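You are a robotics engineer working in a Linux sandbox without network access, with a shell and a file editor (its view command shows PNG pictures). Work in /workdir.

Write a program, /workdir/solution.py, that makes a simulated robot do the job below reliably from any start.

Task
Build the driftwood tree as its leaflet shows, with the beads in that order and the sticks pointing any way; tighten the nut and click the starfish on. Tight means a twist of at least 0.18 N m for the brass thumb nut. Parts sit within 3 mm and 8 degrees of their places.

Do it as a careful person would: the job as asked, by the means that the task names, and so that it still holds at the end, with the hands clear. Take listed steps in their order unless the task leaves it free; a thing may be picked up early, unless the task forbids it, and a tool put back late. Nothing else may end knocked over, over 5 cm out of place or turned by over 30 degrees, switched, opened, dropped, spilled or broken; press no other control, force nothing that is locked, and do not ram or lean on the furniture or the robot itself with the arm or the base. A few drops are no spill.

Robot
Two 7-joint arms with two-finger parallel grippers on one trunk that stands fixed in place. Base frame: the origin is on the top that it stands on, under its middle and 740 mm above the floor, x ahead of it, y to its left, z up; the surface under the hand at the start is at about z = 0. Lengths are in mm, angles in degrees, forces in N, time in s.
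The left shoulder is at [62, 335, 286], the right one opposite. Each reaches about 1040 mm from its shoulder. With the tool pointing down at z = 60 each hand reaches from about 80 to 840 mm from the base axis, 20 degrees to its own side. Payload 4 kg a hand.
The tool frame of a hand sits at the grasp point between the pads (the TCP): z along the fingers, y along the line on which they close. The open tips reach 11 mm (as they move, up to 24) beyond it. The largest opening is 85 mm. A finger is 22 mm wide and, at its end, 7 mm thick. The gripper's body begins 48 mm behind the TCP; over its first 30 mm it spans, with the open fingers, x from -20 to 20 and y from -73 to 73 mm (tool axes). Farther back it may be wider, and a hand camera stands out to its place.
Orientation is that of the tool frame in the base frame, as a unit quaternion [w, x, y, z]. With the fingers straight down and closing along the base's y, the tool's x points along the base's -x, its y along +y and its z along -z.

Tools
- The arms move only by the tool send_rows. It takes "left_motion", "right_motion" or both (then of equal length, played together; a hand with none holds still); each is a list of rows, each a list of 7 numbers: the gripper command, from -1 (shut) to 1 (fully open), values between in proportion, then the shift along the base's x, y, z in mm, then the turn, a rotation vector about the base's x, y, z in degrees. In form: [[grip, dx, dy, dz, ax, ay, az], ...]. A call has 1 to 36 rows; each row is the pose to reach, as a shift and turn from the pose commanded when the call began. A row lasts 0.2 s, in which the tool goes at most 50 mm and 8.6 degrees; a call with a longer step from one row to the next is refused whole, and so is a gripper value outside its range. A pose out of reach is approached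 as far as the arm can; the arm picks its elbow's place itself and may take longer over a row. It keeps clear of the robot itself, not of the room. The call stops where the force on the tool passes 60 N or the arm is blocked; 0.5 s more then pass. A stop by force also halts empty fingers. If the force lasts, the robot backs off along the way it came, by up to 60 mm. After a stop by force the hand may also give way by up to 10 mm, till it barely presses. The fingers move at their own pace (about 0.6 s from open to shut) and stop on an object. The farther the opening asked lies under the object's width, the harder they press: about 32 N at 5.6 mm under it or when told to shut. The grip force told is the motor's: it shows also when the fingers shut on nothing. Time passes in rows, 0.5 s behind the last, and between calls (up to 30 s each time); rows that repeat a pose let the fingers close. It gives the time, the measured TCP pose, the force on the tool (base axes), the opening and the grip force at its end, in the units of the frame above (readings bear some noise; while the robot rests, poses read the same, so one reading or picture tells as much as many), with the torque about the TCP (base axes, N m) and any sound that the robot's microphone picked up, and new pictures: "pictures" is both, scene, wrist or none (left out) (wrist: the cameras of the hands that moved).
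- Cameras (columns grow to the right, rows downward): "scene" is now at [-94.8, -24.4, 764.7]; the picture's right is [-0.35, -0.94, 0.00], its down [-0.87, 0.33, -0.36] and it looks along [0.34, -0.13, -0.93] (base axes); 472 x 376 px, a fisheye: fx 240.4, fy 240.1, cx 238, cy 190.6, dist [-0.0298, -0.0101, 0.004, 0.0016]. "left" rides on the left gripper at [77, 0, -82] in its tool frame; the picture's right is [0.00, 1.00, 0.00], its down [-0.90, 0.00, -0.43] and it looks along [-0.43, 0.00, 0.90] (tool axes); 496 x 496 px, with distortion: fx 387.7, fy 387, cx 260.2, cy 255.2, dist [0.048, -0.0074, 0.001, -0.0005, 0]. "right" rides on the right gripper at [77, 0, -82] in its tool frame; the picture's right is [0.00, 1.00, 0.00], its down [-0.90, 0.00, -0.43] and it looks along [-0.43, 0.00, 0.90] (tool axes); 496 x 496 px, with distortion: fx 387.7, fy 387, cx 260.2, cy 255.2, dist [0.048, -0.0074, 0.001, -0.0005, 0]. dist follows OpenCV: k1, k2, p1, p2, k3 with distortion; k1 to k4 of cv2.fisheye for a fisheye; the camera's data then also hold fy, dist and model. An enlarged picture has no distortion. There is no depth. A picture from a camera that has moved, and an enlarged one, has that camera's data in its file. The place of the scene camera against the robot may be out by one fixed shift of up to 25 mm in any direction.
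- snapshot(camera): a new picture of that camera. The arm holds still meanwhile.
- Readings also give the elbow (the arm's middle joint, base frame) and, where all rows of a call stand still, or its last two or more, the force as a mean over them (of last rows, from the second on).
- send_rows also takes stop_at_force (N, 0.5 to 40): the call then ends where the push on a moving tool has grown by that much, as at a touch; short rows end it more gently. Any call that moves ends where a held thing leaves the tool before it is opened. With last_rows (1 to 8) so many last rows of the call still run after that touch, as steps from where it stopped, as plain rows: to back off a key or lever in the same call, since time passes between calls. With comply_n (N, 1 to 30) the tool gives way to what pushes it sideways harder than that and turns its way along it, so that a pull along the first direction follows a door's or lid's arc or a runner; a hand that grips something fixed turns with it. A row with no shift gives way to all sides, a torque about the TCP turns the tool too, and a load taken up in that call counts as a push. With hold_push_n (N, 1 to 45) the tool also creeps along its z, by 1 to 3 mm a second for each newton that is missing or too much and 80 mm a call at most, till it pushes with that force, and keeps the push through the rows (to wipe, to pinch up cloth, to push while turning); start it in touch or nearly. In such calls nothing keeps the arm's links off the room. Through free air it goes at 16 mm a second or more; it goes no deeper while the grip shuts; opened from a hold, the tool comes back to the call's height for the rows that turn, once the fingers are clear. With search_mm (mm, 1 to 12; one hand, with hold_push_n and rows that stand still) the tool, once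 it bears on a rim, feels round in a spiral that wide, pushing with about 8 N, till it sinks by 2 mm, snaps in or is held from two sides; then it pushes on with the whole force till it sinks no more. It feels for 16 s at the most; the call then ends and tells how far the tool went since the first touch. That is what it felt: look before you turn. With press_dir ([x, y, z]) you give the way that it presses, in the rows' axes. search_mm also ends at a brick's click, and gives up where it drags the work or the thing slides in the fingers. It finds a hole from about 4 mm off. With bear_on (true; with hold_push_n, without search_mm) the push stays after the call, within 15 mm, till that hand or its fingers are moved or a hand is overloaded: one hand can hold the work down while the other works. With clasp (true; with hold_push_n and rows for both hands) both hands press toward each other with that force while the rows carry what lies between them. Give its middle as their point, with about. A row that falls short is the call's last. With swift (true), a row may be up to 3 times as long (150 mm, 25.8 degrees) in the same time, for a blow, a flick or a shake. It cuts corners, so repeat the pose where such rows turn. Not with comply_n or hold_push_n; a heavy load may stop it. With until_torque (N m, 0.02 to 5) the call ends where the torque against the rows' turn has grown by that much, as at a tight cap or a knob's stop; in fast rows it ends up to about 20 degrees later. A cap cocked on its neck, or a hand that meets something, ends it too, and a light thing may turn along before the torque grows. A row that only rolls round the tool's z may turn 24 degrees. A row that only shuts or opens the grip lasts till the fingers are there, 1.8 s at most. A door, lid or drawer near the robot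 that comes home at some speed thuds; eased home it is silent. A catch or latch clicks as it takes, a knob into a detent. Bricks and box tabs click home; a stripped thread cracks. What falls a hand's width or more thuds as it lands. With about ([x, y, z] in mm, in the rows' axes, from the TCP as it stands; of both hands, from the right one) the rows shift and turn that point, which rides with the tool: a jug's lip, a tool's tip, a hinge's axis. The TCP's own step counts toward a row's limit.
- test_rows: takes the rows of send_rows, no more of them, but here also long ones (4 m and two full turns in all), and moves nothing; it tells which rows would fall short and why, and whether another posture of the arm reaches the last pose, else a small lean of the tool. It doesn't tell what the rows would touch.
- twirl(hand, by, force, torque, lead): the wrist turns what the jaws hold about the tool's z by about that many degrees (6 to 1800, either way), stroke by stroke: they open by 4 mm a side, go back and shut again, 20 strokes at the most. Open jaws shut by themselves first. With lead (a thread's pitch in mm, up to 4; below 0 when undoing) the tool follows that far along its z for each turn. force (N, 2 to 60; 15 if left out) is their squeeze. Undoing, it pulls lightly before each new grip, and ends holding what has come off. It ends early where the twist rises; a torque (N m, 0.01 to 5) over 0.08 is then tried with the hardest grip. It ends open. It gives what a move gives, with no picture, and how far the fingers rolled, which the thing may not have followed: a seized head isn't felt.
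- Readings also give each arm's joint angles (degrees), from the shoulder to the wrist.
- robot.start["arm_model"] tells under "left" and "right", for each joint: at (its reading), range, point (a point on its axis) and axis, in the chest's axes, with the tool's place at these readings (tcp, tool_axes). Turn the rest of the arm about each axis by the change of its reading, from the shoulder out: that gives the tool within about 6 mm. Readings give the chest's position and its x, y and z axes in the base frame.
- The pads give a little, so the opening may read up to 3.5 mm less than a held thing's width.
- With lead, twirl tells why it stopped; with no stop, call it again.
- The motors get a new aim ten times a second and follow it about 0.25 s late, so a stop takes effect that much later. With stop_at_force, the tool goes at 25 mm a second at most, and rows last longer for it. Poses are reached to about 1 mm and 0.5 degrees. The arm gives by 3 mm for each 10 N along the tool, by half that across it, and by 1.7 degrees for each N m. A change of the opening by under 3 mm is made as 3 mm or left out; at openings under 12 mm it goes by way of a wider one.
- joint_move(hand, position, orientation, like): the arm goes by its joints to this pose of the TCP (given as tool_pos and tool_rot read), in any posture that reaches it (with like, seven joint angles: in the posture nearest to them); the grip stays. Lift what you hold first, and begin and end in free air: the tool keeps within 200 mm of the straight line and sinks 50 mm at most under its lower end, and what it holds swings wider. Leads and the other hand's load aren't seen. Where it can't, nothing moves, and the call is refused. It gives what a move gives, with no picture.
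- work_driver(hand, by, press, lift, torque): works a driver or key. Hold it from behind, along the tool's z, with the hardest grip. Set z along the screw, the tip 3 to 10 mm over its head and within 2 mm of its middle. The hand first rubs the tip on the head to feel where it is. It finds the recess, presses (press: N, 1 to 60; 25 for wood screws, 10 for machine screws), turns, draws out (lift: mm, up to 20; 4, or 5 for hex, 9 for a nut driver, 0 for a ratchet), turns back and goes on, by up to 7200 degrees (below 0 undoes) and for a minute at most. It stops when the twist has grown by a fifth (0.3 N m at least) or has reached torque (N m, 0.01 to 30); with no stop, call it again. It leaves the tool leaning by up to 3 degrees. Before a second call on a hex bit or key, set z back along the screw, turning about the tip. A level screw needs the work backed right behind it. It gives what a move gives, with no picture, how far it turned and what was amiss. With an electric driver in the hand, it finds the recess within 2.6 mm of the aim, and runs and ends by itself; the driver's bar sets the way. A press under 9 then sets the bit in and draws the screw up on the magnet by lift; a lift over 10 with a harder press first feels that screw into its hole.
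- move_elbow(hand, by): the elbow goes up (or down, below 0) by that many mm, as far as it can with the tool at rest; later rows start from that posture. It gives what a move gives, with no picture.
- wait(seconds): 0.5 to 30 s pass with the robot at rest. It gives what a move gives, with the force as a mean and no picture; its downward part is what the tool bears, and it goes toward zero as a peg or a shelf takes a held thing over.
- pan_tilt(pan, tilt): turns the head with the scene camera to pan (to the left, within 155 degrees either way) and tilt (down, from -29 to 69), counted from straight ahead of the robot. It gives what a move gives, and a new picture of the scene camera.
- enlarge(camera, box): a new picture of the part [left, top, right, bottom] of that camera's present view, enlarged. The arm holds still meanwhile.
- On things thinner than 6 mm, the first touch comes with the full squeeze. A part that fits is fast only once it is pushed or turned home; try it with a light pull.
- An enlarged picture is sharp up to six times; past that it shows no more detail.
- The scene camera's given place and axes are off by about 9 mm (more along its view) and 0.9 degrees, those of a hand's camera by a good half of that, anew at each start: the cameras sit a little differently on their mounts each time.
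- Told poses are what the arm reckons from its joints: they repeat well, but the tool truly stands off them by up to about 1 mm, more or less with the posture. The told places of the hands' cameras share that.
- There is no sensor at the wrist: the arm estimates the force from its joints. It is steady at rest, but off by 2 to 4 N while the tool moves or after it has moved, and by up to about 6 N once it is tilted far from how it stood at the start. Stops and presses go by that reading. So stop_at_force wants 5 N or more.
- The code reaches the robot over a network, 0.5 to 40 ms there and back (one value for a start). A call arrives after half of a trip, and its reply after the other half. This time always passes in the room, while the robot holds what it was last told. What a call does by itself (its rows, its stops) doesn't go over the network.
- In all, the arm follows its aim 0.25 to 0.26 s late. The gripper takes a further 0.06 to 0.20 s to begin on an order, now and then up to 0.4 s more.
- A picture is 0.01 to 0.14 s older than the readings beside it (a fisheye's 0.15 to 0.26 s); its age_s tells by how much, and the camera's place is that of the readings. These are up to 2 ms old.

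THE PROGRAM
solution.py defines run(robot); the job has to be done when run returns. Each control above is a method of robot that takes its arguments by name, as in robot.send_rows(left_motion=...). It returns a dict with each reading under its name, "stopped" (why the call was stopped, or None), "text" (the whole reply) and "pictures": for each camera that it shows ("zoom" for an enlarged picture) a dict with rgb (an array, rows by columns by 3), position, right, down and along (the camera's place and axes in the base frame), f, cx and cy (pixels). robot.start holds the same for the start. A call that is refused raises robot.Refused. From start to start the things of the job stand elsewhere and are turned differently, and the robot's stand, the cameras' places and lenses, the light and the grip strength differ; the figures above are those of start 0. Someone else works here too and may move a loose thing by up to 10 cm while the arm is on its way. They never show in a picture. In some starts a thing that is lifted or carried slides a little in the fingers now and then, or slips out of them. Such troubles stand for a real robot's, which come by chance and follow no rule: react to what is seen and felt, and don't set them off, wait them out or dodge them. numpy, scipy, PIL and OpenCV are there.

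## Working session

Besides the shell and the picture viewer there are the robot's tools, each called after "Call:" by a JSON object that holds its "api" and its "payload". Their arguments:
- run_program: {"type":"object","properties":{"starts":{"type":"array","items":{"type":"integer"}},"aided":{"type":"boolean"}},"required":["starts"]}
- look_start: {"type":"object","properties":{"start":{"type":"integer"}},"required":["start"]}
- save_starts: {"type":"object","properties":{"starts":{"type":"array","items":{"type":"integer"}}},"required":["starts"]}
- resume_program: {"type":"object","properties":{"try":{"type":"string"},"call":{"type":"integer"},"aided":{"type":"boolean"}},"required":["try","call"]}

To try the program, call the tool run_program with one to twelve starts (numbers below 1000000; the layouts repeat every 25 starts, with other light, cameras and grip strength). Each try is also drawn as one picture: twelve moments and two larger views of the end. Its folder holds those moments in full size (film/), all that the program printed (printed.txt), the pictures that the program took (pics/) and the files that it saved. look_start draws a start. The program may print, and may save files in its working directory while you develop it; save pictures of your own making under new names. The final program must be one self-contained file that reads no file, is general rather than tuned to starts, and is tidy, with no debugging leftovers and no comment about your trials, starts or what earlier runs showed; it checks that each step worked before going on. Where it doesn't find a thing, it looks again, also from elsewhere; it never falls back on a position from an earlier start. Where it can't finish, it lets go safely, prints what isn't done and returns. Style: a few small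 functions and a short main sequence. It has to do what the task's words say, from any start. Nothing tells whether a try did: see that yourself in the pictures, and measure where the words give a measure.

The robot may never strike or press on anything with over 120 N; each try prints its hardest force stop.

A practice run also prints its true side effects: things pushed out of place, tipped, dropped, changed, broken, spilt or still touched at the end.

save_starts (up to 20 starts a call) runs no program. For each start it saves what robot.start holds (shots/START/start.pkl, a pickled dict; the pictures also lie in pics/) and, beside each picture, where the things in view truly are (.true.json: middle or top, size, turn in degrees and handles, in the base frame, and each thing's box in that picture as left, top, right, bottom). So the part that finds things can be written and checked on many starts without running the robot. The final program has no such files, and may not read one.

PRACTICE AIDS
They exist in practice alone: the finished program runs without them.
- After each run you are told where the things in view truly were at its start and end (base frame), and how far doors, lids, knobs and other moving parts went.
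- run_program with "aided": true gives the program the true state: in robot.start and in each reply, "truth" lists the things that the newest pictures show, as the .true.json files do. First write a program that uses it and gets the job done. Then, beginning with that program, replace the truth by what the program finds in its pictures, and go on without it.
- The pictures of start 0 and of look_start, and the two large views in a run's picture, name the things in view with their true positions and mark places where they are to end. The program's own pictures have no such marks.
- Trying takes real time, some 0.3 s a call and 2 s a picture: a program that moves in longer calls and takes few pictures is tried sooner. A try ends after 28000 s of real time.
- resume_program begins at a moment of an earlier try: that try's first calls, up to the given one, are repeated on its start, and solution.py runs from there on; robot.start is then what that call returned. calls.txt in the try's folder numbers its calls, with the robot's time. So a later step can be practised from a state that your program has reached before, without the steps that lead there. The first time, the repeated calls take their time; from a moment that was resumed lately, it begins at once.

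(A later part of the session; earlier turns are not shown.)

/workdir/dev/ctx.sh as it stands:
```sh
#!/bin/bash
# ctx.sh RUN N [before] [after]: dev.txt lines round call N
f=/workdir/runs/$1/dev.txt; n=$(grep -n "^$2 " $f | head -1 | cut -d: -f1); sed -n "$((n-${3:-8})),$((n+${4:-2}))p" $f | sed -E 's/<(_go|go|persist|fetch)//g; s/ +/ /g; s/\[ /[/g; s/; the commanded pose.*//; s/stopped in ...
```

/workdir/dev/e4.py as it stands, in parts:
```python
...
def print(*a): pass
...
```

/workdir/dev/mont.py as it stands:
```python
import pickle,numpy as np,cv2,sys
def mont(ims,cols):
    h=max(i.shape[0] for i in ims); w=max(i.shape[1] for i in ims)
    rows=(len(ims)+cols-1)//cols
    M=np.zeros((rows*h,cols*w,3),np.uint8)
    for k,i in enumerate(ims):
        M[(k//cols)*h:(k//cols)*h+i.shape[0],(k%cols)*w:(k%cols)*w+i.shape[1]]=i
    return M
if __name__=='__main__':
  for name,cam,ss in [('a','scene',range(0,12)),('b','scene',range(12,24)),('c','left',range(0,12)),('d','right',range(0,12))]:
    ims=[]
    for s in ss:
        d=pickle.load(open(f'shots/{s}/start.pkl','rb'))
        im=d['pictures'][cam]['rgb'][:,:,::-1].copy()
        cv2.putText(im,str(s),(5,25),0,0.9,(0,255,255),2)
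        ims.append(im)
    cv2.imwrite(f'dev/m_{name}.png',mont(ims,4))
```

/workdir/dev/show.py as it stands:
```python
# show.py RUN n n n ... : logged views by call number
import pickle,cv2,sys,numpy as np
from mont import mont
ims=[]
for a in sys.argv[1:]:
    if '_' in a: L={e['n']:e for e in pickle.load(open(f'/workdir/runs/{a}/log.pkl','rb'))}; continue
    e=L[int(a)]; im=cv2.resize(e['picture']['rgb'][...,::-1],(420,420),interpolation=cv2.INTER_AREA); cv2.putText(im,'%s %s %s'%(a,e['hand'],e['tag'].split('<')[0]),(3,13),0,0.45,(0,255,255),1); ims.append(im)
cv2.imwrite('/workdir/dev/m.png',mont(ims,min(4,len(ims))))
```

Call:
{"api": "run_program", "payload": {"starts": [402,404,405,406,407,411,415,417,418,420,422,423]}}

```text
start 402: the program ran to its end; ended at 988 s after 488 calls; force stops 0; side effects: none; picture: runs/042_start402/film.png
truly, at the start (base frame, mm): stone foot middle [315.0, -27.0, 114.0], turned -49.0 degrees; longest driftwood stick middle [508.0, 240.0, 8.0], turned 163.0 degrees; long driftwood stick middle [294.0, -342.0, 8.0], turned 102.0 degrees; longish driftwood stick middle [277.0, 289.0, 8.0], turned -4.0 degrees; white sea glass bead middle [472.0, -298.0, 6.0], turned -178.0 degrees; shortish driftwood stick middle [142.0, -27.0, 8.0], turned -88.0 degrees; brown sea glass bead middle [558.0, -348.0, 6.0], turned 103.0 degrees; short driftwood stick middle [468.0, 98.0, 8.0], turned -73.0 degrees; teal sea glass bead middle [400.0, -341.0, 6.0], turned -145.0 degrees; shortest driftwood stick middle [159.0, 151.0, 8.0], turned -64.0 degrees; brass thumb nut middle [330.0, 145.0, 6.0], turned 64.0 degrees; starfish topper middle [427.0, -230.0, 8.0], turned -120.0 degrees; driftwood tree leaflet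 middle [631.0, -63.0, 133.0], turned -90.0 degrees
truly, at the end (base frame, mm): stone foot middle [315.0, -27.0, 114.0], turned -48.0 degrees; longest driftwood stick middle [315.0, -27.0, 52.0], turned -45.0 degrees; long driftwood stick middle [315.0, -27.0, 80.0], turned 135.0 degrees; longish driftwood stick middle [314.0, -26.0, 108.0], turned 135.0 degrees; shortish driftwood stick middle [315.0, -28.0, 136.0], turned 136.0 degrees; short driftwood stick middle [315.0, -28.0, 164.0], turned -120.0 degrees; shortest driftwood stick middle [317.0, -28.0, 192.0], turned -46.0 degrees; brass thumb nut middle [315.0, -27.0, 205.0], turned 11.0 degrees; starfish topper middle [315.0, -27.0, 247.0], turned -48.0 degrees; palm trunk middle [260.0, 495.0, 37.0], turned -90.0 degrees; keeper cottage middle [270.0, 585.0, 19.0], turned -90.0 degrees

start 404: the program ran to its end; ended at 1082 s after 528 calls; force stops 0; side effects: none; picture: runs/042_start404/film.png
truly, at the start (base frame, mm): stone foot middle [345.0, -49.0, 114.0], turned -99.0 degrees; longest driftwood stick middle [438.0, 344.0, 8.0], turned 98.0 degrees; green sea glass bead middle [471.0, -136.0, 6.0], turned -92.0 degrees; long driftwood stick middle [214.0, -206.0, 8.0], turned 88.0 degrees; blue sea glass bead middle [446.0, -212.0, 6.0], turned -137.0 degrees; longish driftwood stick middle [236.0, 201.0, 8.0], turned 108.0 degrees; shortish driftwood stick middle [335.0, -209.0, 8.0], turned -30.0 degrees; brown sea glass bead middle [484.0, -260.0, 6.0], turned 92.0 degrees; short driftwood stick middle [331.0, 242.0, 8.0], turned -119.0 degrees; teal sea glass bead middle [418.0, 86.0, 6.0], turned 148.0 degrees; shortest driftwood stick middle [323.0,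 377.0, 8.0], turned -161.0 degrees; brass thumb nut middle [489.0, 145.0, 6.0], turned -5.0 degrees; starfish topper middle [341.0, 110.0, 8.0], turned 158.0 degrees; driftwood tree leaflet middle [631.0, 10.0, 133.0], turned -90.0 degrees; palm trunk middle [260.0, 485.0, 37.0], turned -90.0 degrees; palm crown middle [445.0, 519.0, 15.0], turned -90.0 degrees
truly, at the end (base frame, mm): stone foot middle [345.0, -49.0, 114.0], turned -99.0 degrees; longest driftwood stick middle [345.0, -49.0, 52.0], turned 31.0 degrees; green sea glass bead middle [345.0, -49.0, 66.0], turned -43.0 degrees; long driftwood stick middle [345.0, -49.0, 80.0], turned 135.0 degrees; blue sea glass bead middle [345.0, -49.0, 94.0], turned -125.0 degrees; longish driftwood stick middle [344.0, -48.0, 108.0], turned 120.0 degrees; shortish driftwood stick middle [346.0, -48.0, 136.0], turned -29.0 degrees; short driftwood stick middle [344.0, -50.0, 164.0], turned -135.0 degrees; shortest driftwood stick middle [346.0, -50.0, 192.0], turned -61.0 degrees; brass thumb nut middle [345.0, -49.0, 205.0], turned -52.0 degrees; starfish topper middle [345.0, -49.0, 247.0], turned -31.0 degrees; palm trunk middle [260.0, 545.0, 37.0], turned -90.0 degrees; palm trunk middle [260.0, 485.0, 37.0], turned -90.0 degrees
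421 the fingers did not close on it

start 405: the program ran to its end; ended at 986 s after 467 calls; force stops 0; side effects: none; picture: runs/042_start405/film.png
truly, at the start (base frame, mm): stone foot middle [343.0, -53.0, 114.0], turned 85.0 degrees; longest driftwood stick middle [394.0, 290.0, 8.0], turned -87.0 degrees; green sea glass bead middle [477.0, -117.0, 6.0], turned -69.0 degrees; long driftwood stick middle [208.0, 74.0, 8.0], turned -98.0 degrees; longish driftwood stick middle [250.0, 261.0, 8.0], turned 162.0 degrees; white sea glass bead middle [596.0, -268.0, 6.0], turned -60.0 degrees; shortish driftwood stick middle [185.0, -203.0, 8.0], turned 152.0 degrees; brown sea glass bead middle [330.0, -216.0, 6.0], turned 16.0 degrees; short driftwood stick middle [321.0, 130.0, 8.0], turned -173.0 degrees; teal sea glass bead middle [421.0, 69.0, 6.0], turned -156.0 degrees; shortest driftwood stick middle [204.0, 418.0, 8.0], turned 88.0 degrees; brass thumb nut middle [363.0, -165.0, 6.0], turned -172.0 degrees; starfish topper middle [484.0, 286.0, 8.0], turned 42.0 degrees; driftwood tree leaflet middle [630.0, -5.0, 133.0], turned -93.0 degrees
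truly, at the end (base frame, mm): stone foot middle [343.0, -54.0, 114.0], turned 85.0 degrees; longest driftwood stick middle [343.0, -53.0, 52.0], turned -165.0 degrees; long driftwood stick middle [344.0, -54.0, 80.0], turned -164.0 degrees; longish driftwood stick middle [342.0, -53.0, 108.0], turned 150.0 degrees; shortish driftwood stick middle [343.0, -54.0, 136.0], turned 165.0 degrees; short driftwood stick middle [342.0, -53.0, 164.0], turned 150.0 degrees; shortest driftwood stick middle [344.0, -52.0, 192.0], turned 45.0 degrees; brass thumb nut middle [343.0, -54.0, 205.0], turned 177.0 degrees; starfish topper middle [343.0, -54.0, 247.0], turned -145.0 degrees; palm trunk middle [260.0, 545.0, 37.0], turned -90.0 degrees; palm trunk middle [260.0, 485.0, 37.0], turned -90.0 degrees; palm crown middle [350.0, 519.0, 15.0], turned -90.0 degrees

start 406: the program ran to its end; ended at 1238 s after 640 calls; force stops 0; side effects: none; picture: runs/042_start406/film.png
truly, at the start (base frame, mm): stone foot middle [325.0, -113.0, 114.0], turned -94.0 degrees; longest driftwood stick middle [461.0, 161.0, 8.0], turned -84.0 degrees; green sea glass bead middle [398.0, -279.0, 6.0], turned -78.0 degrees; long driftwood stick middle [294.0, -337.0, 8.0], turned -112.0 degrees; longish driftwood stick middle [128.0, 133.0, 8.0], turned -119.0 degrees; white sea glass bead middle [431.0, -354.0, 6.0], turned -104.0 degrees; shortish driftwood stick middle [444.0, -51.0, 8.0], turned -77.0 degrees; brown sea glass bead middle [420.0, -411.0, 6.0], turned -72.0 degrees; short driftwood stick middle [312.0, 70.0, 8.0], turned -39.0 degrees; teal sea glass bead middle [459.0, -255.0, 6.0], turned -171.0 degrees; shortest driftwood stick middle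 [237.0, 249.0, 8.0], turned 107.0 degrees; brass thumb nut middle [503.0, -27.0, 6.0], turned -87.0 degrees; starfish topper middle [199.0, -73.0, 8.0], turned 71.0 degrees; driftwood tree leaflet middle [641.0, -59.0, 133.0], turned -91.0 degrees
truly, at the end (base frame, mm): stone foot middle [309.0, -45.0, 114.0], turned -93.0 degrees; longest driftwood stick middle [308.0, -46.0, 52.0], turned -44.0 degrees; green sea glass bead middle [309.0, -45.0, 66.0], turned -31.0 degrees; long driftwood stick middle [308.0, -44.0, 80.0], turned -44.0 degrees; longish driftwood stick middle [308.0, -44.0, 108.0], turned 136.0 degrees; shortish driftwood stick middle [309.0, -46.0, 136.0], turned -135.0 degrees; short driftwood stick middle [309.0, -45.0, 164.0], turned -60.0 degrees; shortest driftwood stick middle [308.0, -43.0, 192.0], turned 119.0 degrees; brass thumb nut middle [309.0, -45.0, 205.0], turned -123.0 degrees; starfish topper middle [309.0, -45.0, 247.0], turned -154.0 degrees; keeper cottage middle [270.0, 535.0, 19.0], turned -90.0 degrees
30 the rod's tip is not where it was
99 it slipped out of the fingers
304 it slipped out of the fingers
351 its hole missed the rod

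start 407: the program ran to its end; ended at 2922 s after 1408 calls; force stops 0; side effects: none; picture: runs/042_start407/film.png
truly, at the start (base frame, mm): stone foot middle [337.0, -13.0, 114.0], turned -104.0 degrees; longest driftwood stick middle [446.0, 344.0, 8.0], turned 80.0 degrees; green sea glass bead middle [435.0, -378.0, 6.0], turned 90.0 degrees; long driftwood stick middle [304.0, -226.0, 8.0], turned -90.0 degrees; blue sea glass bead middle [445.0, -299.0, 6.0], turned -37.0 degrees; longish driftwood stick middle [206.0, 204.0, 8.0], turned 64.0 degrees; shortish driftwood stick middle [192.0, -83.0, 8.0], turned 85.0 degrees; brown sea glass bead middle [223.0, -258.0, 6.0], turned 5.0 degrees; short driftwood stick middle [342.0, 181.0, 8.0], turned 130.0 degrees; teal sea glass bead middle [470.0, -63.0, 6.0], turned -92.0 degrees; shortest driftwood stick middle [301.0, 339.0, 8.0], turned -25.0 degrees; brass thumb nut middle [489.0, -170.0, 6.0], turned 87.0 degrees; starfish topper middle [402.0, -221.0, 8.0], turned 75.0 degrees; driftwood tree leaflet middle [608.0, 77.0, 133.0], turned -89.0 degrees
truly, at the end (base frame, mm): stone foot middle [337.0, -13.0, 114.0], turned -104.0 degrees; longest driftwood stick middle [336.0, -13.0, 52.0], turned -120.0 degrees; long driftwood stick middle [337.0, -12.0, 80.0], turned -75.0 degrees; longish driftwood stick middle [337.0, -11.0, 108.0], turned 74.0 degrees; white sea glass bead middle [336.0, -13.0, 122.0], turned -147.0 degrees; shortish driftwood stick middle [338.0, -13.0, 136.0], turned -120.0 degrees; brown sea glass bead middle [337.0, -13.0, 150.0], turned 36.0 degrees; short driftwood stick middle [337.0, -12.0, 164.0], turned 60.0 degrees; teal sea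 glass bead middle [337.0, -13.0, 178.0], turned -141.0 degrees; shortest driftwood stick middle [337.0, -12.0, 192.0], turned 59.0 degrees; brass thumb nut middle [337.0, -13.0, 205.0], turned 98.0 degrees; starfish topper middle [334.0, -16.0, 246.0], turned -138.0 degrees; palm trunk middle [260.0, 545.0, 37.0], turned -90.0 degrees; palm trunk middle [260.0, 485.0, 37.0], turned -90.0 degrees
497 the starfish does not click
580 the starfish does not click
665 the starfish does not click
750 the starfish does not click
835 the starfish does not click
921 the starfish does not click
1006 the starfish does not click
1091 the starfish does not click
1152 the starfish does not click
1237 the starfish does not click
1322 the starfish does not click
1405 the starfish does not click
Stopped: the starfish does not click. Not fitted: starfish

start 411: the program ran to its end; ended at 1033 s after 521 calls; force stops 0; side effects: none; picture: runs/042_start411/film.png
truly, at the start (base frame, mm): stone foot middle [207.0, -71.0, 114.0], turned -84.0 degrees; longest driftwood stick middle [352.0, 19.0, 8.0], turned -91.0 degrees; green sea glass bead middle [397.0, -230.0, 6.0], turned -38.0 degrees; long driftwood stick middle [250.0, -281.0, 8.0], turned 112.0 degrees; blue sea glass bead middle [337.0, -193.0, 6.0], turned 77.0 degrees; longish driftwood stick middle [281.0, 100.0, 8.0], turned -72.0 degrees; white sea glass bead middle [419.0, -138.0, 6.0], turned -109.0 degrees; shortish driftwood stick middle [376.0, -428.0, 8.0], turned 4.0 degrees; brown sea glass bead middle [436.0, -362.0, 6.0], turned -36.0 degrees; short driftwood stick middle [397.0, 234.0, 8.0], turned 59.0 degrees; teal sea glass bead middle [362.0, -303.0, 6.0], turned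 -176.0 degrees; shortest driftwood stick middle [154.0, 103.0, 8.0], turned -87.0 degrees; brass thumb nut middle [428.0, -44.0, 6.0], turned 59.0 degrees; starfish topper middle [616.0, -311.0, 8.0], turned -4.0 degrees; driftwood tree leaflet middle [614.0, 33.0, 133.0], turned -93.0 degrees; palm crown middle [445.0, 419.0, 15.0], turned -90.0 degrees
truly, at the end (base frame, mm): stone foot middle [207.0, -71.0, 114.0], turned -84.0 degrees; longest driftwood stick middle [208.0, -71.0, 52.0], turned 30.0 degrees; long driftwood stick middle [207.0, -71.0, 80.0], turned 180.0 degrees; longish driftwood stick middle [208.0, -71.0, 108.0], turned -30.0 degrees; shortish driftwood stick middle [207.0, -69.0, 136.0], turned -30.0 degrees; short driftwood stick middle [208.0, -70.0, 164.0], turned 31.0 degrees; shortest driftwood stick middle [206.0, -71.0, 192.0], turned -151.0 degrees; brass thumb nut middle [207.0, -71.0, 205.0], turned 36.0 degrees; starfish topper middle [207.0, -71.0, 247.0], turned -117.0 degrees; keeper cottage middle [270.0, 535.0, 19.0], turned -90.0 degrees
70 joint_move was refused: it found no way there; nothing moved

start 415: the program ran to its end; ended at 1003 s after 493 calls; force stops 0; side effects: none; picture: runs/042_start415/film.png
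truly, at the start (base frame, mm): stone foot middle [391.0, -83.0, 114.0], turned 95.0 degrees; longest driftwood stick middle [439.0, 152.0, 8.0], turned -64.0 degrees; long driftwood stick middle [264.0, -125.0, 8.0], turned 76.0 degrees; longish driftwood stick middle [124.0, 12.0, 8.0], turned 90.0 degrees; white sea glass bead middle [505.0, -15.0, 6.0], turned -64.0 degrees; shortish driftwood stick middle [367.0, -347.0, 8.0], turned -18.0 degrees; short driftwood stick middle [335.0, 128.0, 8.0], turned -89.0 degrees; teal sea glass bead middle [498.0, -343.0, 6.0], turned -26.0 degrees; shortest driftwood stick middle [239.0, 217.0, 8.0], turned -11.0 degrees; starfish topper middle [416.0, -225.0, 8.0], turned 154.0 degrees; driftwood tree leaflet middle [642.0, -42.0, 133.0], turned -90.0 degrees; palm crown middle [445.0, 469.0, 15.0], turned -90.0 degrees; palm crown middle [350.0, 469.0, 15.0], turned -90.0 degrees; palm trunk middle [260.0, 435.0, 37.0], turned -90.0 degrees; palm trunk middle [260.0, 495.0, 37.0], turned -90.0 degrees; sand snowman middle [475.0, 575.0, 27.0], turned -90.0 degrees
truly, at the end (base frame, mm): stone foot middle [391.0, -83.0, 114.0], turned 95.0 degrees; longest driftwood stick middle [391.0, -83.0, 52.0], turned -60.0 degrees; long driftwood stick middle [391.0, -83.0, 80.0], turned 165.0 degrees; longish driftwood stick middle [392.0, -83.0, 108.0], turned -30.0 degrees; shortish driftwood stick middle [392.0, -84.0, 136.0], turned -135.0 degrees; short driftwood stick middle [390.0, -84.0, 164.0], turned -120.0 degrees; shortest driftwood stick middle [392.0, -85.0, 192.0], turned -60.0 degrees; brass thumb nut middle [391.0, -83.0, 205.0], turned 159.0 degrees; starfish topper middle [391.0, -83.0, 247.0], turned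 64.0 degrees; palm trunk middle [260.0, 495.0, 37.0], turned -90.0 degrees; keeper cottage middle [270.0, 585.0, 19.0], turned -90.0 degrees

start 417: the program ran to its end; ended at 1073 s after 518 calls; force stops 0; side effects: none; picture: runs/042_start417/film.png
truly, at the start (base frame, mm): stone foot middle [398.0, -440.0, 114.0], turned 30.0 degrees; longest driftwood stick middle [378.0, -191.0, 8.0], turned 92.0 degrees; green sea glass bead middle [479.0, -245.0, 6.0], turned -21.0 degrees; long driftwood stick middle [191.0, -590.0, 8.0], turned -139.0 degrees; blue sea glass bead middle [353.0, -699.0, 6.0], turned 99.0 degrees; longish driftwood stick middle [147.0, -105.0, 8.0], turned -103.0 degrees; white sea glass bead middle [301.0, -759.0, 6.0], turned -123.0 degrees; shortish driftwood stick middle [203.0, -395.0, 8.0], turned 66.0 degrees; brown sea glass bead middle [148.0, -714.0, 6.0], turned 52.0 degrees; short driftwood stick middle [461.0, -141.0, 8.0], turned -87.0 degrees; teal sea glass bead middle [484.0, -639.0, 6.0], turned 42.0 degrees; shortest driftwood stick middle [162.0, -251.0, 8.0], turned -32.0 degrees; starfish topper middle [380.0, -622.0, 8.0], turned -145.0 degrees; palm crown middle [445.0, 119.0, 15.0], turned -90.0 degrees; palm crown middle [350.0, 119.0, 15.0], turned -90.0 degrees; sand snowman middle [475.0, 225.0, 27.0], turned -90.0 degrees
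truly, at the end (base frame, mm): stone foot middle [407.0, -379.0, 114.0], turned 29.0 degrees; longest driftwood stick middle [407.0, -379.0, 52.0], turned 150.0 degrees; long driftwood stick middle [407.0, -378.0, 80.0], turned -105.0 degrees; longish driftwood stick middle [406.0, -379.0, 108.0], turned -105.0 degrees; shortish driftwood stick middle [405.0, -378.0, 136.0], turned 74.0 degrees; short driftwood stick middle [407.0, -380.0, 164.0], turned -105.0 degrees; shortest driftwood stick middle [407.0, -377.0, 192.0], turned 74.0 degrees; brass thumb nut middle [407.0, -379.0, 205.0], turned -48.0 degrees; starfish topper middle [407.0, -379.0, 247.0], turned 160.0 degrees
33 the rod's tip is not where it was

start 418: the program ran to its end; ended at 934 s after 451 calls; force stops 0; side effects: none; picture: runs/042_start418/film.png
truly, at the start (base frame, mm): stone foot middle [396.0, -15.0, 114.0], turned -37.0 degrees; longest driftwood stick middle [154.0, 122.0, 8.0], turned 178.0 degrees; long driftwood stick middle [372.0, -164.0, 8.0], turned -10.0 degrees; blue sea glass bead middle [304.0, -280.0, 6.0], turned 114.0 degrees; longish driftwood stick middle [252.0, 247.0, 8.0], turned 162.0 degrees; white sea glass bead middle [363.0, -297.0, 6.0], turned -157.0 degrees; shortish driftwood stick middle [119.0, -204.0, 8.0], turned 79.0 degrees; brown sea glass bead middle [534.0, -277.0, 6.0], turned 115.0 degrees; short driftwood stick middle [388.0, 207.0, 8.0], turned 77.0 degrees; shortest driftwood stick middle [551.0, 333.0, 8.0], turned 107.0 degrees; brass thumb nut middle [471.0, 247.0, 6.0], turned 155.0 degrees; starfish topper middle [196.0, -23.0, 8.0], turned 142.0 degrees; driftwood tree leaflet middle [624.0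, 28.0, 133.0], turned -92.0 degrees; palm trunk middle [260.0, 485.0, 37.0], turned -90.0 degrees; palm crown middle [445.0, 519.0, 15.0], turned -90.0 degrees; palm crown middle [350.0, 519.0, 15.0], turned -90.0 degrees
truly, at the end (base frame, mm): stone foot middle [396.0, -15.0, 114.0], turned -37.0 degrees; longest driftwood stick middle [396.0, -16.0, 52.0], turned 121.0 degrees; long driftwood stick middle [395.0, -15.0, 80.0], turned -105.0 degrees; longish driftwood stick middle [396.0, -15.0, 108.0], turned 120.0 degrees; shortish driftwood stick middle [397.0, -15.0, 136.0], turned -75.0 degrees; short driftwood stick middle [397.0, -14.0, 164.0], turned 75.0 degrees; shortest driftwood stick middle [396.0, -13.0, 192.0], turned 75.0 degrees; brass thumb nut middle [396.0, -15.0, 205.0], turned 119.0 degrees; starfish topper middle [396.0, -15.0, 247.0], turned 100.0 degrees; palm trunk middle [260.0, 545.0, 37.0], turned -90.0 degrees; palm trunk middle [260.0, 485.0, 37.0], turned -90.0 degrees
325 it slipped out of the fingers

start 420: the program ran to its end; ended at 942 s after 455 calls; force stops 0; side effects: none; picture: runs/042_start420/film.png
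truly, at the start (base frame, mm): stone foot middle [350.0, -4.0, 114.0], turned 92.0 degrees; longest driftwood stick middle [421.0, 329.0, 8.0], turned 104.0 degrees; long driftwood stick middle [268.0, -175.0, 8.0], turned -13.0 degrees; blue sea glass bead middle [446.0, -174.0, 6.0], turned -73.0 degrees; longish driftwood stick middle [327.0, 140.0, 8.0], turned 15.0 degrees; white sea glass bead middle [598.0, -209.0, 6.0], turned 49.0 degrees; shortish driftwood stick middle [171.0, 111.0, 8.0], turned -116.0 degrees; brown sea glass bead middle [514.0, -241.0, 6.0], turned -150.0 degrees; short driftwood stick middle [187.0, 222.0, 8.0], turned 8.0 degrees; shortest driftwood stick middle [335.0, 356.0, 8.0], turned -68.0 degrees; brass thumb nut middle [446.0, 184.0, 6.0], turned 170.0 degrees; starfish topper middle [412.0, -269.0, 8.0], turned -38.0 degrees; driftwood tree leaflet middle [612.0, 70.0, 133.0], turned -82.0 degrees; palm trunk middle [260.0, 485.0, 37.0], turned -90.0 degrees
truly, at the end (base frame, mm): stone foot middle [350.0, -4.0, 114.0], turned 92.0 degrees; longest driftwood stick middle [349.0, -4.0, 52.0], turned -150.0 degrees; long driftwood stick middle [350.0, -3.0, 80.0], turned -30.0 degrees; longish driftwood stick middle [349.0, -3.0, 108.0], turned 120.0 degrees; shortish driftwood stick middle [350.0, -4.0, 136.0], turned -120.0 degrees; short driftwood stick middle [350.0, -3.0, 164.0], turned 59.0 degrees; shortest driftwood stick middle [350.0, -6.0, 192.0], turned -61.0 degrees; brass thumb nut middle [350.0, -4.0, 205.0], turned 132.0 degrees; starfish topper middle [350.0, -4.0, 247.0], turned -28.0 degrees; palm trunk middle [260.0, 545.0, 37.0], turned -90.0 degrees; palm trunk middle [260.0, 485.0, 37.0],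 turned -90.0 degrees

start 422: the program ran to its end; ended at 1023 s after 502 calls; force stops 0; side effects: none; picture: runs/042_start422/film.png
truly, at the start (base frame, mm): stone foot middle [276.0, 12.0, 114.0], turned -91.0 degrees; longest driftwood stick middle [426.0, 257.0, 8.0], turned 97.0 degrees; green sea glass bead middle [394.0, 51.0, 6.0], turned -165.0 degrees; long driftwood stick middle [219.0, -252.0, 8.0], turned 93.0 degrees; blue sea glass bead middle [431.0, -227.0, 6.0], turned -108.0 degrees; longish driftwood stick middle [279.0, 143.0, 8.0], turned 0.0 degrees; white sea glass bead middle [372.0, -186.0, 6.0], turned -144.0 degrees; shortish driftwood stick middle [149.0, -10.0, 8.0], turned 72.0 degrees; brown sea glass bead middle [287.0, -143.0, 6.0], turned -35.0 degrees; short driftwood stick middle [59.0, 149.0, 8.0], turned 139.0 degrees; teal sea glass bead middle [515.0, -291.0, 6.0], turned 149.0 degrees; shortest driftwood stick middle [214.0, 408.0, 8.0], turned -28.0 degrees; brass thumb nut middle [442.0, 54.0, 6.0], turned 85.0 degrees; starfish topper middle [359.0, -108.0, 8.0], turned -86.0 degrees; driftwood tree leaflet middle [572.0, 26.0, 133.0], turned -90.0 degrees
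truly, at the end (base frame, mm): stone foot middle [275.0, 12.0, 114.0], turned -91.0 degrees; longest driftwood stick middle [276.0, 13.0, 52.0], turned 60.0 degrees; long driftwood stick middle [275.0, 13.0, 80.0], turned 45.0 degrees; longish driftwood stick middle [276.0, 14.0, 108.0], turned 59.0 degrees; shortish driftwood stick middle [276.0, 14.0, 136.0], turned -29.0 degrees; short driftwood stick middle [275.0, 12.0, 164.0], turned -135.0 degrees; shortest driftwood stick middle [277.0, 14.0, 192.0], turned 44.0 degrees; brass thumb nut middle [275.0, 12.0, 205.0], turned 13.0 degrees; starfish topper middle [275.0, 12.0, 247.0], turned -132.0 degrees; palm trunk middle [210.0, 545.0, 37.0], turned -90.0 degrees

start 423: the program ran to its end; ended at 975 s after 475 calls; force stops 0; side effects: none; picture: runs/042_start423/film.png
truly, at the start (base frame, mm): stone foot middle [167.0, 106.0, 114.0], turned 6.0 degrees; longest driftwood stick middle [442.0, 348.0, 8.0], turned 83.0 degrees; long driftwood stick middle [157.0, -124.0, 8.0], turned -158.0 degrees; longish driftwood stick middle [360.0, 76.0, 8.0], turned 83.0 degrees; white sea glass bead middle [426.0, -75.0, 6.0], turned -104.0 degrees; shortish driftwood stick middle [556.0, -287.0, 8.0], turned 20.0 degrees; short driftwood stick middle [193.0, 259.0, 8.0], turned -12.0 degrees; teal sea glass bead middle [338.0, -316.0, 6.0], turned 68.0 degrees; shortest driftwood stick middle [310.0, 325.0, 8.0], turned -13.0 degrees; brass thumb nut middle [281.0, -27.0, 6.0], turned 168.0 degrees; starfish topper middle [325.0, -164.0, 8.0], turned -41.0 degrees; driftwood tree leaflet middle [631.0, 10.0, 133.0], turned -90.0 degrees; palm crown middle [445.0, 519.0, 15.0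], turned -90.0 degrees; palm crown middle [350.0, 519.0, 15.0], turned -90.0 degrees; palm trunk middle [260.0, 485.0, 37.0], turned -90.0 degrees
truly, at the end (base frame, mm): stone foot middle [167.0, 106.0, 114.0], turned 6.0 degrees; longest driftwood stick middle [166.0, 106.0, 52.0], turned -164.0 degrees; long driftwood stick middle [167.0, 107.0, 80.0], turned -165.0 degrees; longish driftwood stick middle [166.0, 107.0, 108.0], turned 165.0 degrees; shortish driftwood stick middle [167.0, 106.0, 136.0], turned 165.0 degrees; short driftwood stick middle [168.0, 105.0, 164.0], turned -30.0 degrees; shortest driftwood stick middle [168.0, 107.0, 192.0], turned 14.0 degrees; brass thumb nut middle [167.0, 106.0, 205.0], turned 132.0 degrees; starfish topper middle [167.0, 106.0, 247.0], turned -116.0 degrees; palm trunk middle [260.0, 545.0, 37.0], turned -90.0 degrees; palm trunk middle [260.0, 485.0, 37.0], turned -90.0 degrees
```

```bash
cd /workdir
W=135 dev/ctx.sh 042_start407 497 46 1 | grep -v "hop<swing<locate"; echo; W=135 dev/ctx.sh 042_start404 421 9 1; echo;  W=150 dev/ctx.sh 042_start406 351 12 1
```

```text
453 l hop<swing<come_down [258.3 -216. 359.6] w 32.8 F [-0.8 0. -2.6] q [36 36 -69 74 48 74 -42] 
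454 l move<come_down<lay_down<thread [257. -215.8 48.8] w 32.4 F [-1.3 1.8 -2.1] q [45 53 -45 102 82 38 -79] 
455 l lower<lay_down<thread<fit [257.7 -216.3 27.5] w 32.4 F [-0.9 2.1 0.3] q [46 55 -43 102 86 36 -82] 
456 l set_opening<let_go<lay_down<thread [257.9 -216.3 26.2] w 48.8 F [-0.5 1.7 -1.4] q [46 55 -43 102 86 36 -83] 
457 l rise<lay_down<thread<fit [257.2 -216. 360.1] w 48.8 F [-0.7 1.5 -0.8] q [36 34 -68 74 47 73 -41] 
 stance right cost 0.8 head 120.0 tilt 50 [265.4 -229.3 24.4] [-66 14 -59 109 -28 95 130]
458 l hop<swing<park [329.9 560. 459.8] w 48.8 F [-1.3 0.5 0.8] q [-9 -14 31 94 -2 75 20] 
459 r hop<swing<pick [265.8 -229.6 359.7] w 39.2 F [1.1 -0.6 -0.2] q [-64 16 -56 107 -26 95 130] 
460 r set_opening<pick<thread<fit [265. -229.2 359.7] w 85.2 F [0.6 -0.9 -0.6] q [-64 16 -56 108 -26 95 130] 
461 r move<pick<thread<fit [265.2 -229.1 174.1] w 85.2 F [-0.1 0.7 -0.3] q [-51 39 -47 124 -15 60 135] 
463 r move<pick<thread<fit [269.4 -228.2 68.9] w 85.2 F [1.3 -1.2 0.1] q [-40 55 -39 121 -4 49 136] 
465 r set_opening<pick<thread<fit [269.6 -228.4 68.8] w 49.2 F [1.3 -0.8 -0.1] q [-40 55 -39 121 -4 49 136] 
466 r move<pick<thread<fit [269.9 -228.3 54.2] w 49.2 F [1.6 -0.6 -0.9] q [-40 58 -38 121 -3 48 137] 
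467 r lower<pick<thread<fit [269.5 -228.3 24.7] w 49.2 F [-0.1 0.2 0.1] q [-38 62 -36 120 -1 44 137] 
468 r set_opening<pick<thread<fit [269.6 -228.3 24.7] w 33.2 F [-0.2 0.2 0.3] q [-38 62 -36 120 -1 44 137] 
469 r rise<pick<thread<fit [265.2 -229.4 359.9] w 32.8 F [1.6 -0.2 -1.7] q [-57 20 -57 104 -22 97 129] 
 stance right cost 0.5 head 300.0 tilt -47 [346.6 -24.7 234.4] [16 17 0 95 -45 85 -65]
477 r move<locate_rod<thread<fit [330.6 1.5 295.1] w 32.8 F [-0.4 -0.9 0.4] q [18 20 -1 103 -48 74 -58] 
 rod off 0.1 -0.1
479 r move<start_on_rod<thread<fit [347.1 -24.4 269.6] w 32.8 F [1. -0.5 0.6] q [15 23 0 104 -47 74 -53] 
480 r move<start_on_rod<thread<fit [346. -24.2 255.4] w 32.8 F [1.1 -1.1 -0.3] q [15 24 0 106 -48 73 -51] 
481 r lower<start_on_rod<thread<fit [346.7 -25.3 248. ] w 32.8 F [0.3 -2.2 -1.3] q [15 25 0 106 -48 72 -50] R1 TOUCH
482 r lower<start_on_rod<thread<fit [346.9 -24.9 248.5] w 32.8 F [0.8 0.7 0.2] q [15 25 0 106 -48 72 -50] R1 TOUCH
483 r start_on_rod<thread<fit [346.3 -26.1 242.5] w 32.8 F [0.8 0.1 2.2] q [14 26 -1 107 -49 71 -48] the right tool went since the firs
484 r lower<thread<fit [346.4 -26.2 242.4] w 32.8 F [0.7 -0.4 0.3] q [14 26 -1 107 -49 71 -47] R1 TOUCH
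485 r lower<thread<fit [346.4 -26.3 242.2] w 32.8 F [0.1 -0.6 1.4] q [14 26 -1 107 -49 71 -46] R1 TOUCH
 gap 7.3
486 r set_opening<let_go<thread<fit [346.2 -26. 241.1] w 63.2 F [1.1 1.2 -2.6] q [14 26 -1 107 -48 71 -47] 
487 r move<thread<fit [359. -48.6 264.1] w 63.2 F [1.4 0.4 0.1] q [12 25 0 104 -46 77 -49] 
488 r rise<thread<fit [350.5 -32.7 359.2] w 63.2 F [0.9 -0.6 -0.4] q [14 17 0 95 -45 86 -62] 
 top share starfish 95.8
 stance left cost 0.2 head 300.0 tilt 0 [338.9 -11.4 301.7] [51 18 0 75 0 87 9]
490 r hop<swing<park [329.8 -560.4 460. ] w 63.2 F [-0.3 0.2 -0.9] q [-9 -14 31 94 -1 75 20] 
491 l hop<swing<come_over [338.8 -11.8 360.2] w 48.8 F [-0.1 0.8 -0.1] q [50 18 -1 75 1 87 9] 
492 l set_opening<come_over<click_on<fit [339. -11.7 360. ] w 0.0 F [-0.2 0.8 0. ] q [50 18 -1 75 1 87 9] 
493 l move<click_on<fit [339. -11.3 313.7] w 0.0 F [-0.8 0.6 -0.9] q [50 19 -2 83 1 79 9] 
494 l lower<click_on<fit [339.6 -12.2 294.2] w 0.0 F [-1.1 1.1 -0.7] q [49 19 -2 86 0 75 9] R2 TOUCH
495 l lower<click_on<fit [339.1 -11.7 293.9] w 0.0 F [-1.4 0.8 -1.9] q [49 19 -2 86 0 75 9] R1 TOUCH
496 l lower<click_on<fit [341.5 -10.1 286.1] w 0.0 F [2.6 2.6 5.7] q [49 19 -2 87 1 74 9] 
497 l lower<click_on<fit [341.6 -9.9 285.8] w 0.0 F [2.7 2.9 4.8] q [49 19 -2 87 1 74 9] 
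 SETBACK the starfish does not click

 stance left cost 1.1 head 210.0 tilt 0 [490.1 144.8 24.8] [6 23 -30 70 12 90 116]
411 r hop<swing<park [329.8 -559.9 459.9] w 57.2 F [-0.3 -0.7 0.4] q [-49 -10 2 93 -13 76 32] 
412 l hop<swing<pick [490.5 145. 360. ] w 44.0 F [-0.1 0.6 -0.2] q [5 24 -31 70 12 89 117] 
413 l set_opening<pick<thread<fit [490.3 144.9 360.1] w 85.3 F [-0.8 0.1 -1.3] q [5 24 -31 69 12 90 117] 
414 l move<pick<thread<fit [490.6 144.5 174.9] w 85.3 F [1. 1.5 0.8] q [5 32 -28 93 17 59 112] 
416 l move<pick<thread<fit [489. 144. 69.6] w 85.3 F [-0.1 0.7 0.4] q [8 41 -24 100 23 44 106] 
418 l set_opening<pick<thread<fit [488.8 143.9 69.8] w 41.3 F [-0.3 0.5 0.9] q [8 41 -24 100 23 44 106] 
419 l move<pick<thread<fit [489.8 144.4 41.9] w 41.3 F [-1.2 1.6 1.8] q [8 44 -23 101 25 40 105] 
420 l lower<pick<thread<fit [489.5 144.3 24.9] w 41.3 F [-0.6 -0.3 2.1] q [10 46 -21 101 25 38 105] 
421 l set_opening<pick<thread<fit [489.5 144.3 24.8] w 0.0 F [-0.7 -0.3 2. ] q [10 46 -21 101 25 38 105] 
 SETBACK the fingers did not close on it

340 l set_opening<pick<thread<fit [416.1 -36.3 24.8] w 26.5 F [-0.4 -4.4 1.5] q [13 56 -7 109 -80 45 159] 
341 l rise<pick<thread<fit [416.1 -36.6 360.5] w 26.0 F [0.2 -5.4 -0.4] q [18 19 -1 94 -54 71 105] 
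 stance left cost 2.3 head 225.0 tilt 50 [316.8 -39. 152.8] [7 27 -30 86 -36 83 109]
342 l hop<swing<locate_rod [328.2 -41.9 376.6] w 26.0 F [-0.8 -4.9 -2.4] q [6 25 -27 85 -38 83 108] 
343 l hop<swing<locate_rod [316.4 -38.5 359.5] w 26.0 F [-0.6 -4.2 -1.4] q [7 27 -28 85 -37 84 110] 
344 l move<locate_rod<thread<fit [323.8 5.1 266.5] w 26.0 F [-1.3 -4. -0.9] q [2 32 -27 96 -34 75 123] 
 rod off -1.2 -1.2
 hole off 2.7 -1.0
347 l move<start_on_rod<thread<fit [313.7 -38.8 272. ] w 26.0 F [-1.1 -3.7 -3.1] q [7 33 -28 94 -36 72 118] 
348 l move<start_on_rod<thread<fit [313. -39.1 260.6] w 26.0 F [-2.5 -3.3 9.1] q [7 34 -28 95 -36 71 120] 
349 l lower<start_on_rod<thread<fit [314.1 -39.2 249.4] w 26.0 F [-0.9 -3.5 -0.6] q [7 35 -28 96 -36 69 121] R1 TOUCH
350 l lower<start_on_rod<thread<fit [313.9 -39.6 249.6] w 26.0 F [-1.7 -5.9 0.3] q [8 35 -28 96 -35 70 120] R1 TOUCH
351 l start_on_rod<thread<fit [314.4 -40.4 248.5] w 26.0 F [3.9 -0.3 5.4] q [6 35 -29 96 -35 68 120] the left tool went since the first touch: [0.7, -
 SETBACK its hole missed the rod
```

```bash
cd /workdir/dev; python3 - <<'E'
import pickle
L=pickle.load(open('/workdir/runs/042_start407/log.pkl','rb'))
print([(e['n'],e['tag'].split('<')[0]) for e in L if not e['tag'].startswith('tour') and e['n']>400][:16])
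E
grep -E "off|gap|share" ../runs/042_start407/dev.txt | sed -n '40,56p' | tr '\n' ';'; grep "^483 " ../runs/042_start407/dev.txt | cut -c100-400;  grep -E "lower<click_on" ../runs/042_start407/dev.txt | sed -E 's/ q \[[^]]*\]//; s/ t [0-9.]+//; s/; the commanded.*//; s/stopped in row.*asked/TOUCH/; s/ +/ /g; s/<click.*persist//' | sed -n 5,14p
```

```text
[(402, 'sight_part'), (404, 'sight_part'), (413, 'sight_rod'), (414, 'find_hole'), (423, 'tops_the_tree'), (427, 'tighten'), (443, 'sight_part'), (445, 'sight_part'), (462, 'sight_part'), (464, 'sight_part'), (478, 'sight_rod'), (489, 'tops_the_tree'), (573, 'tops_the_tree'), (658, 'tops_the_tree'), (741, 'tops_the_tree'), (827, 'tops_the_tree')]
   top share teal bead 88.9;   rod off 0.0 0.1;   hole off 0.4 0.0;   gap -0.4;   top share shortest stick 95.8;   rod off 1.7 1.2;   hole off 0.3 -1.0;   gap 4.9;   top share nut 98.6;   nut off [-0.   0.7];   rod off 0.1 -0.1;   gap 7.3;   top share starfish 95.8;   top share starfish 86.1;   top share starfish 80.6;   top share starfish 90.3;   top share starfish 65.3;6  -1 107 -49  71 -48] the right tool went since the first touch: [-0.5, -1.2, -5.9] | stopped in row 1 (right hand): it sank and bears again, or is held from two sides; the commanded pose is now the measured one
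577 r lower [339.2 -11.2 294.8] w 0.0 F [ 1.5 -1.4 0.5] TOUCH
578 r lower [339. -10.8 294.8] w 0.0 F [0.1 0.3 1.8] TOUCH
579 r lower [339.4 -11. 294.4] w 0.0 F [-4.2 -2. 23.7] 
580 r lower [339.4 -11. 294.4] w 0.0 F [-4.3 -1.6 23.5] 
662 l lower [339.3 -11.7 293.9] w 0.0 F [-0.3 -0.2 1.4] TOUCH
663 l lower [339.1 -11.4 293.9] w 0.0 F [0.5 0.4 1.1] TOUCH
664 l lower [339.2 -12.7 293.3] w 0.0 F [-0.3 1.5 19.9] 
665 l lower [339.3 -12.9 293.3] w 0.0 F [-0.1 1.3 20.1] 
745 r lower [338.7 -10.1 300.3] w 0.0 F [ 0.1 -0.5 1.3] TOUCH
746 r lower [338.2 -11.3 300.6] w 0.0 F [ 2. -0.7 2.4] TOUCH
```

View /workdir/runs/042_start407/film.png

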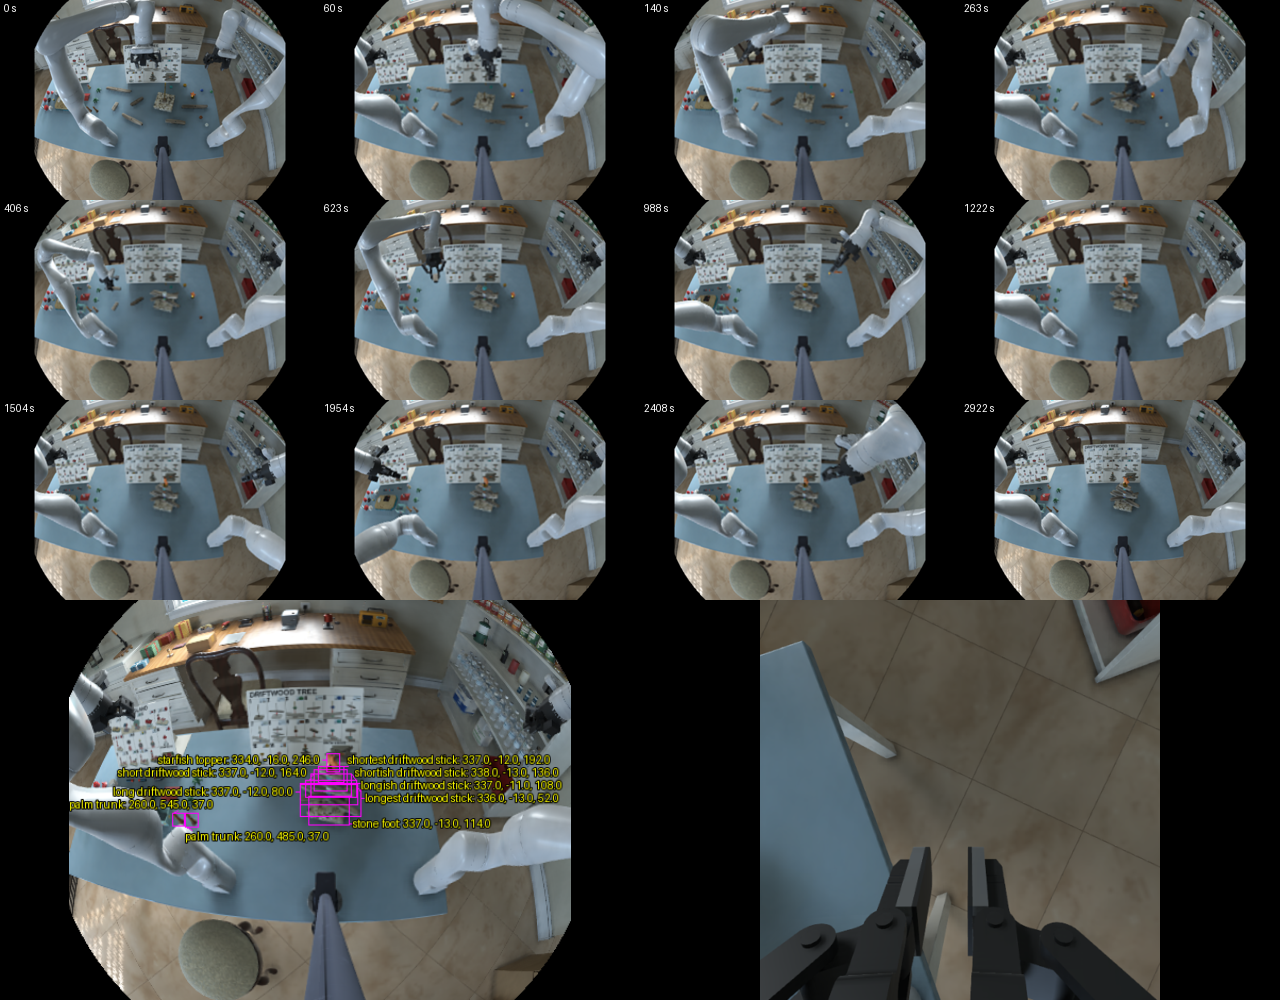

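```bash
cd /workdir/dev; python3 show.py 042_start407 413 427 478 489 573 658 741 827; for r in ../runs/037_* ../runs/042_*; do echo -n "${r:13} "; grep -E "lower<click_on" $r/dev.txt | head -2 | sed -E 's/.*t [0-9.]+ \[ *([-0-9.]+) +([-0-9.]+) +([-0-9.]+) *\].*(heard: [a-z]+|$)/\3/' | tr '\n' ' '; echo -n "; "; done
```

```text
tart350 301.7 301.6 ; tart351 301.7 301.3 ; tart353 301.3 301.3 ; tart358 301.5 301.4 ; tart359 300.8 300.5 ; tart360 301.6 301.5 ; tart362 301.3 301.3 ; tart363 301.9 301.5 ; tart364 301.7 301.3 ; tart366 301.1 300.2 ; tart369 301.5 301.4 ; tart372 ; tart402 301.8 301.8 ; tart404 300.6 300.6 ; tart405 301.2 301.1 ; tart406 300.6 300.4 ; tart407 294.2 293.9 ; tart411 301.3 301.2 ; tart415 301.7 301.2 ; tart417 301.5 301.5 ; tart418 301.3 301.5 ; tart420 299.4 299.5 ; tart422 302.1 301.7 ; tart423 301.1 301.1 ; 
```

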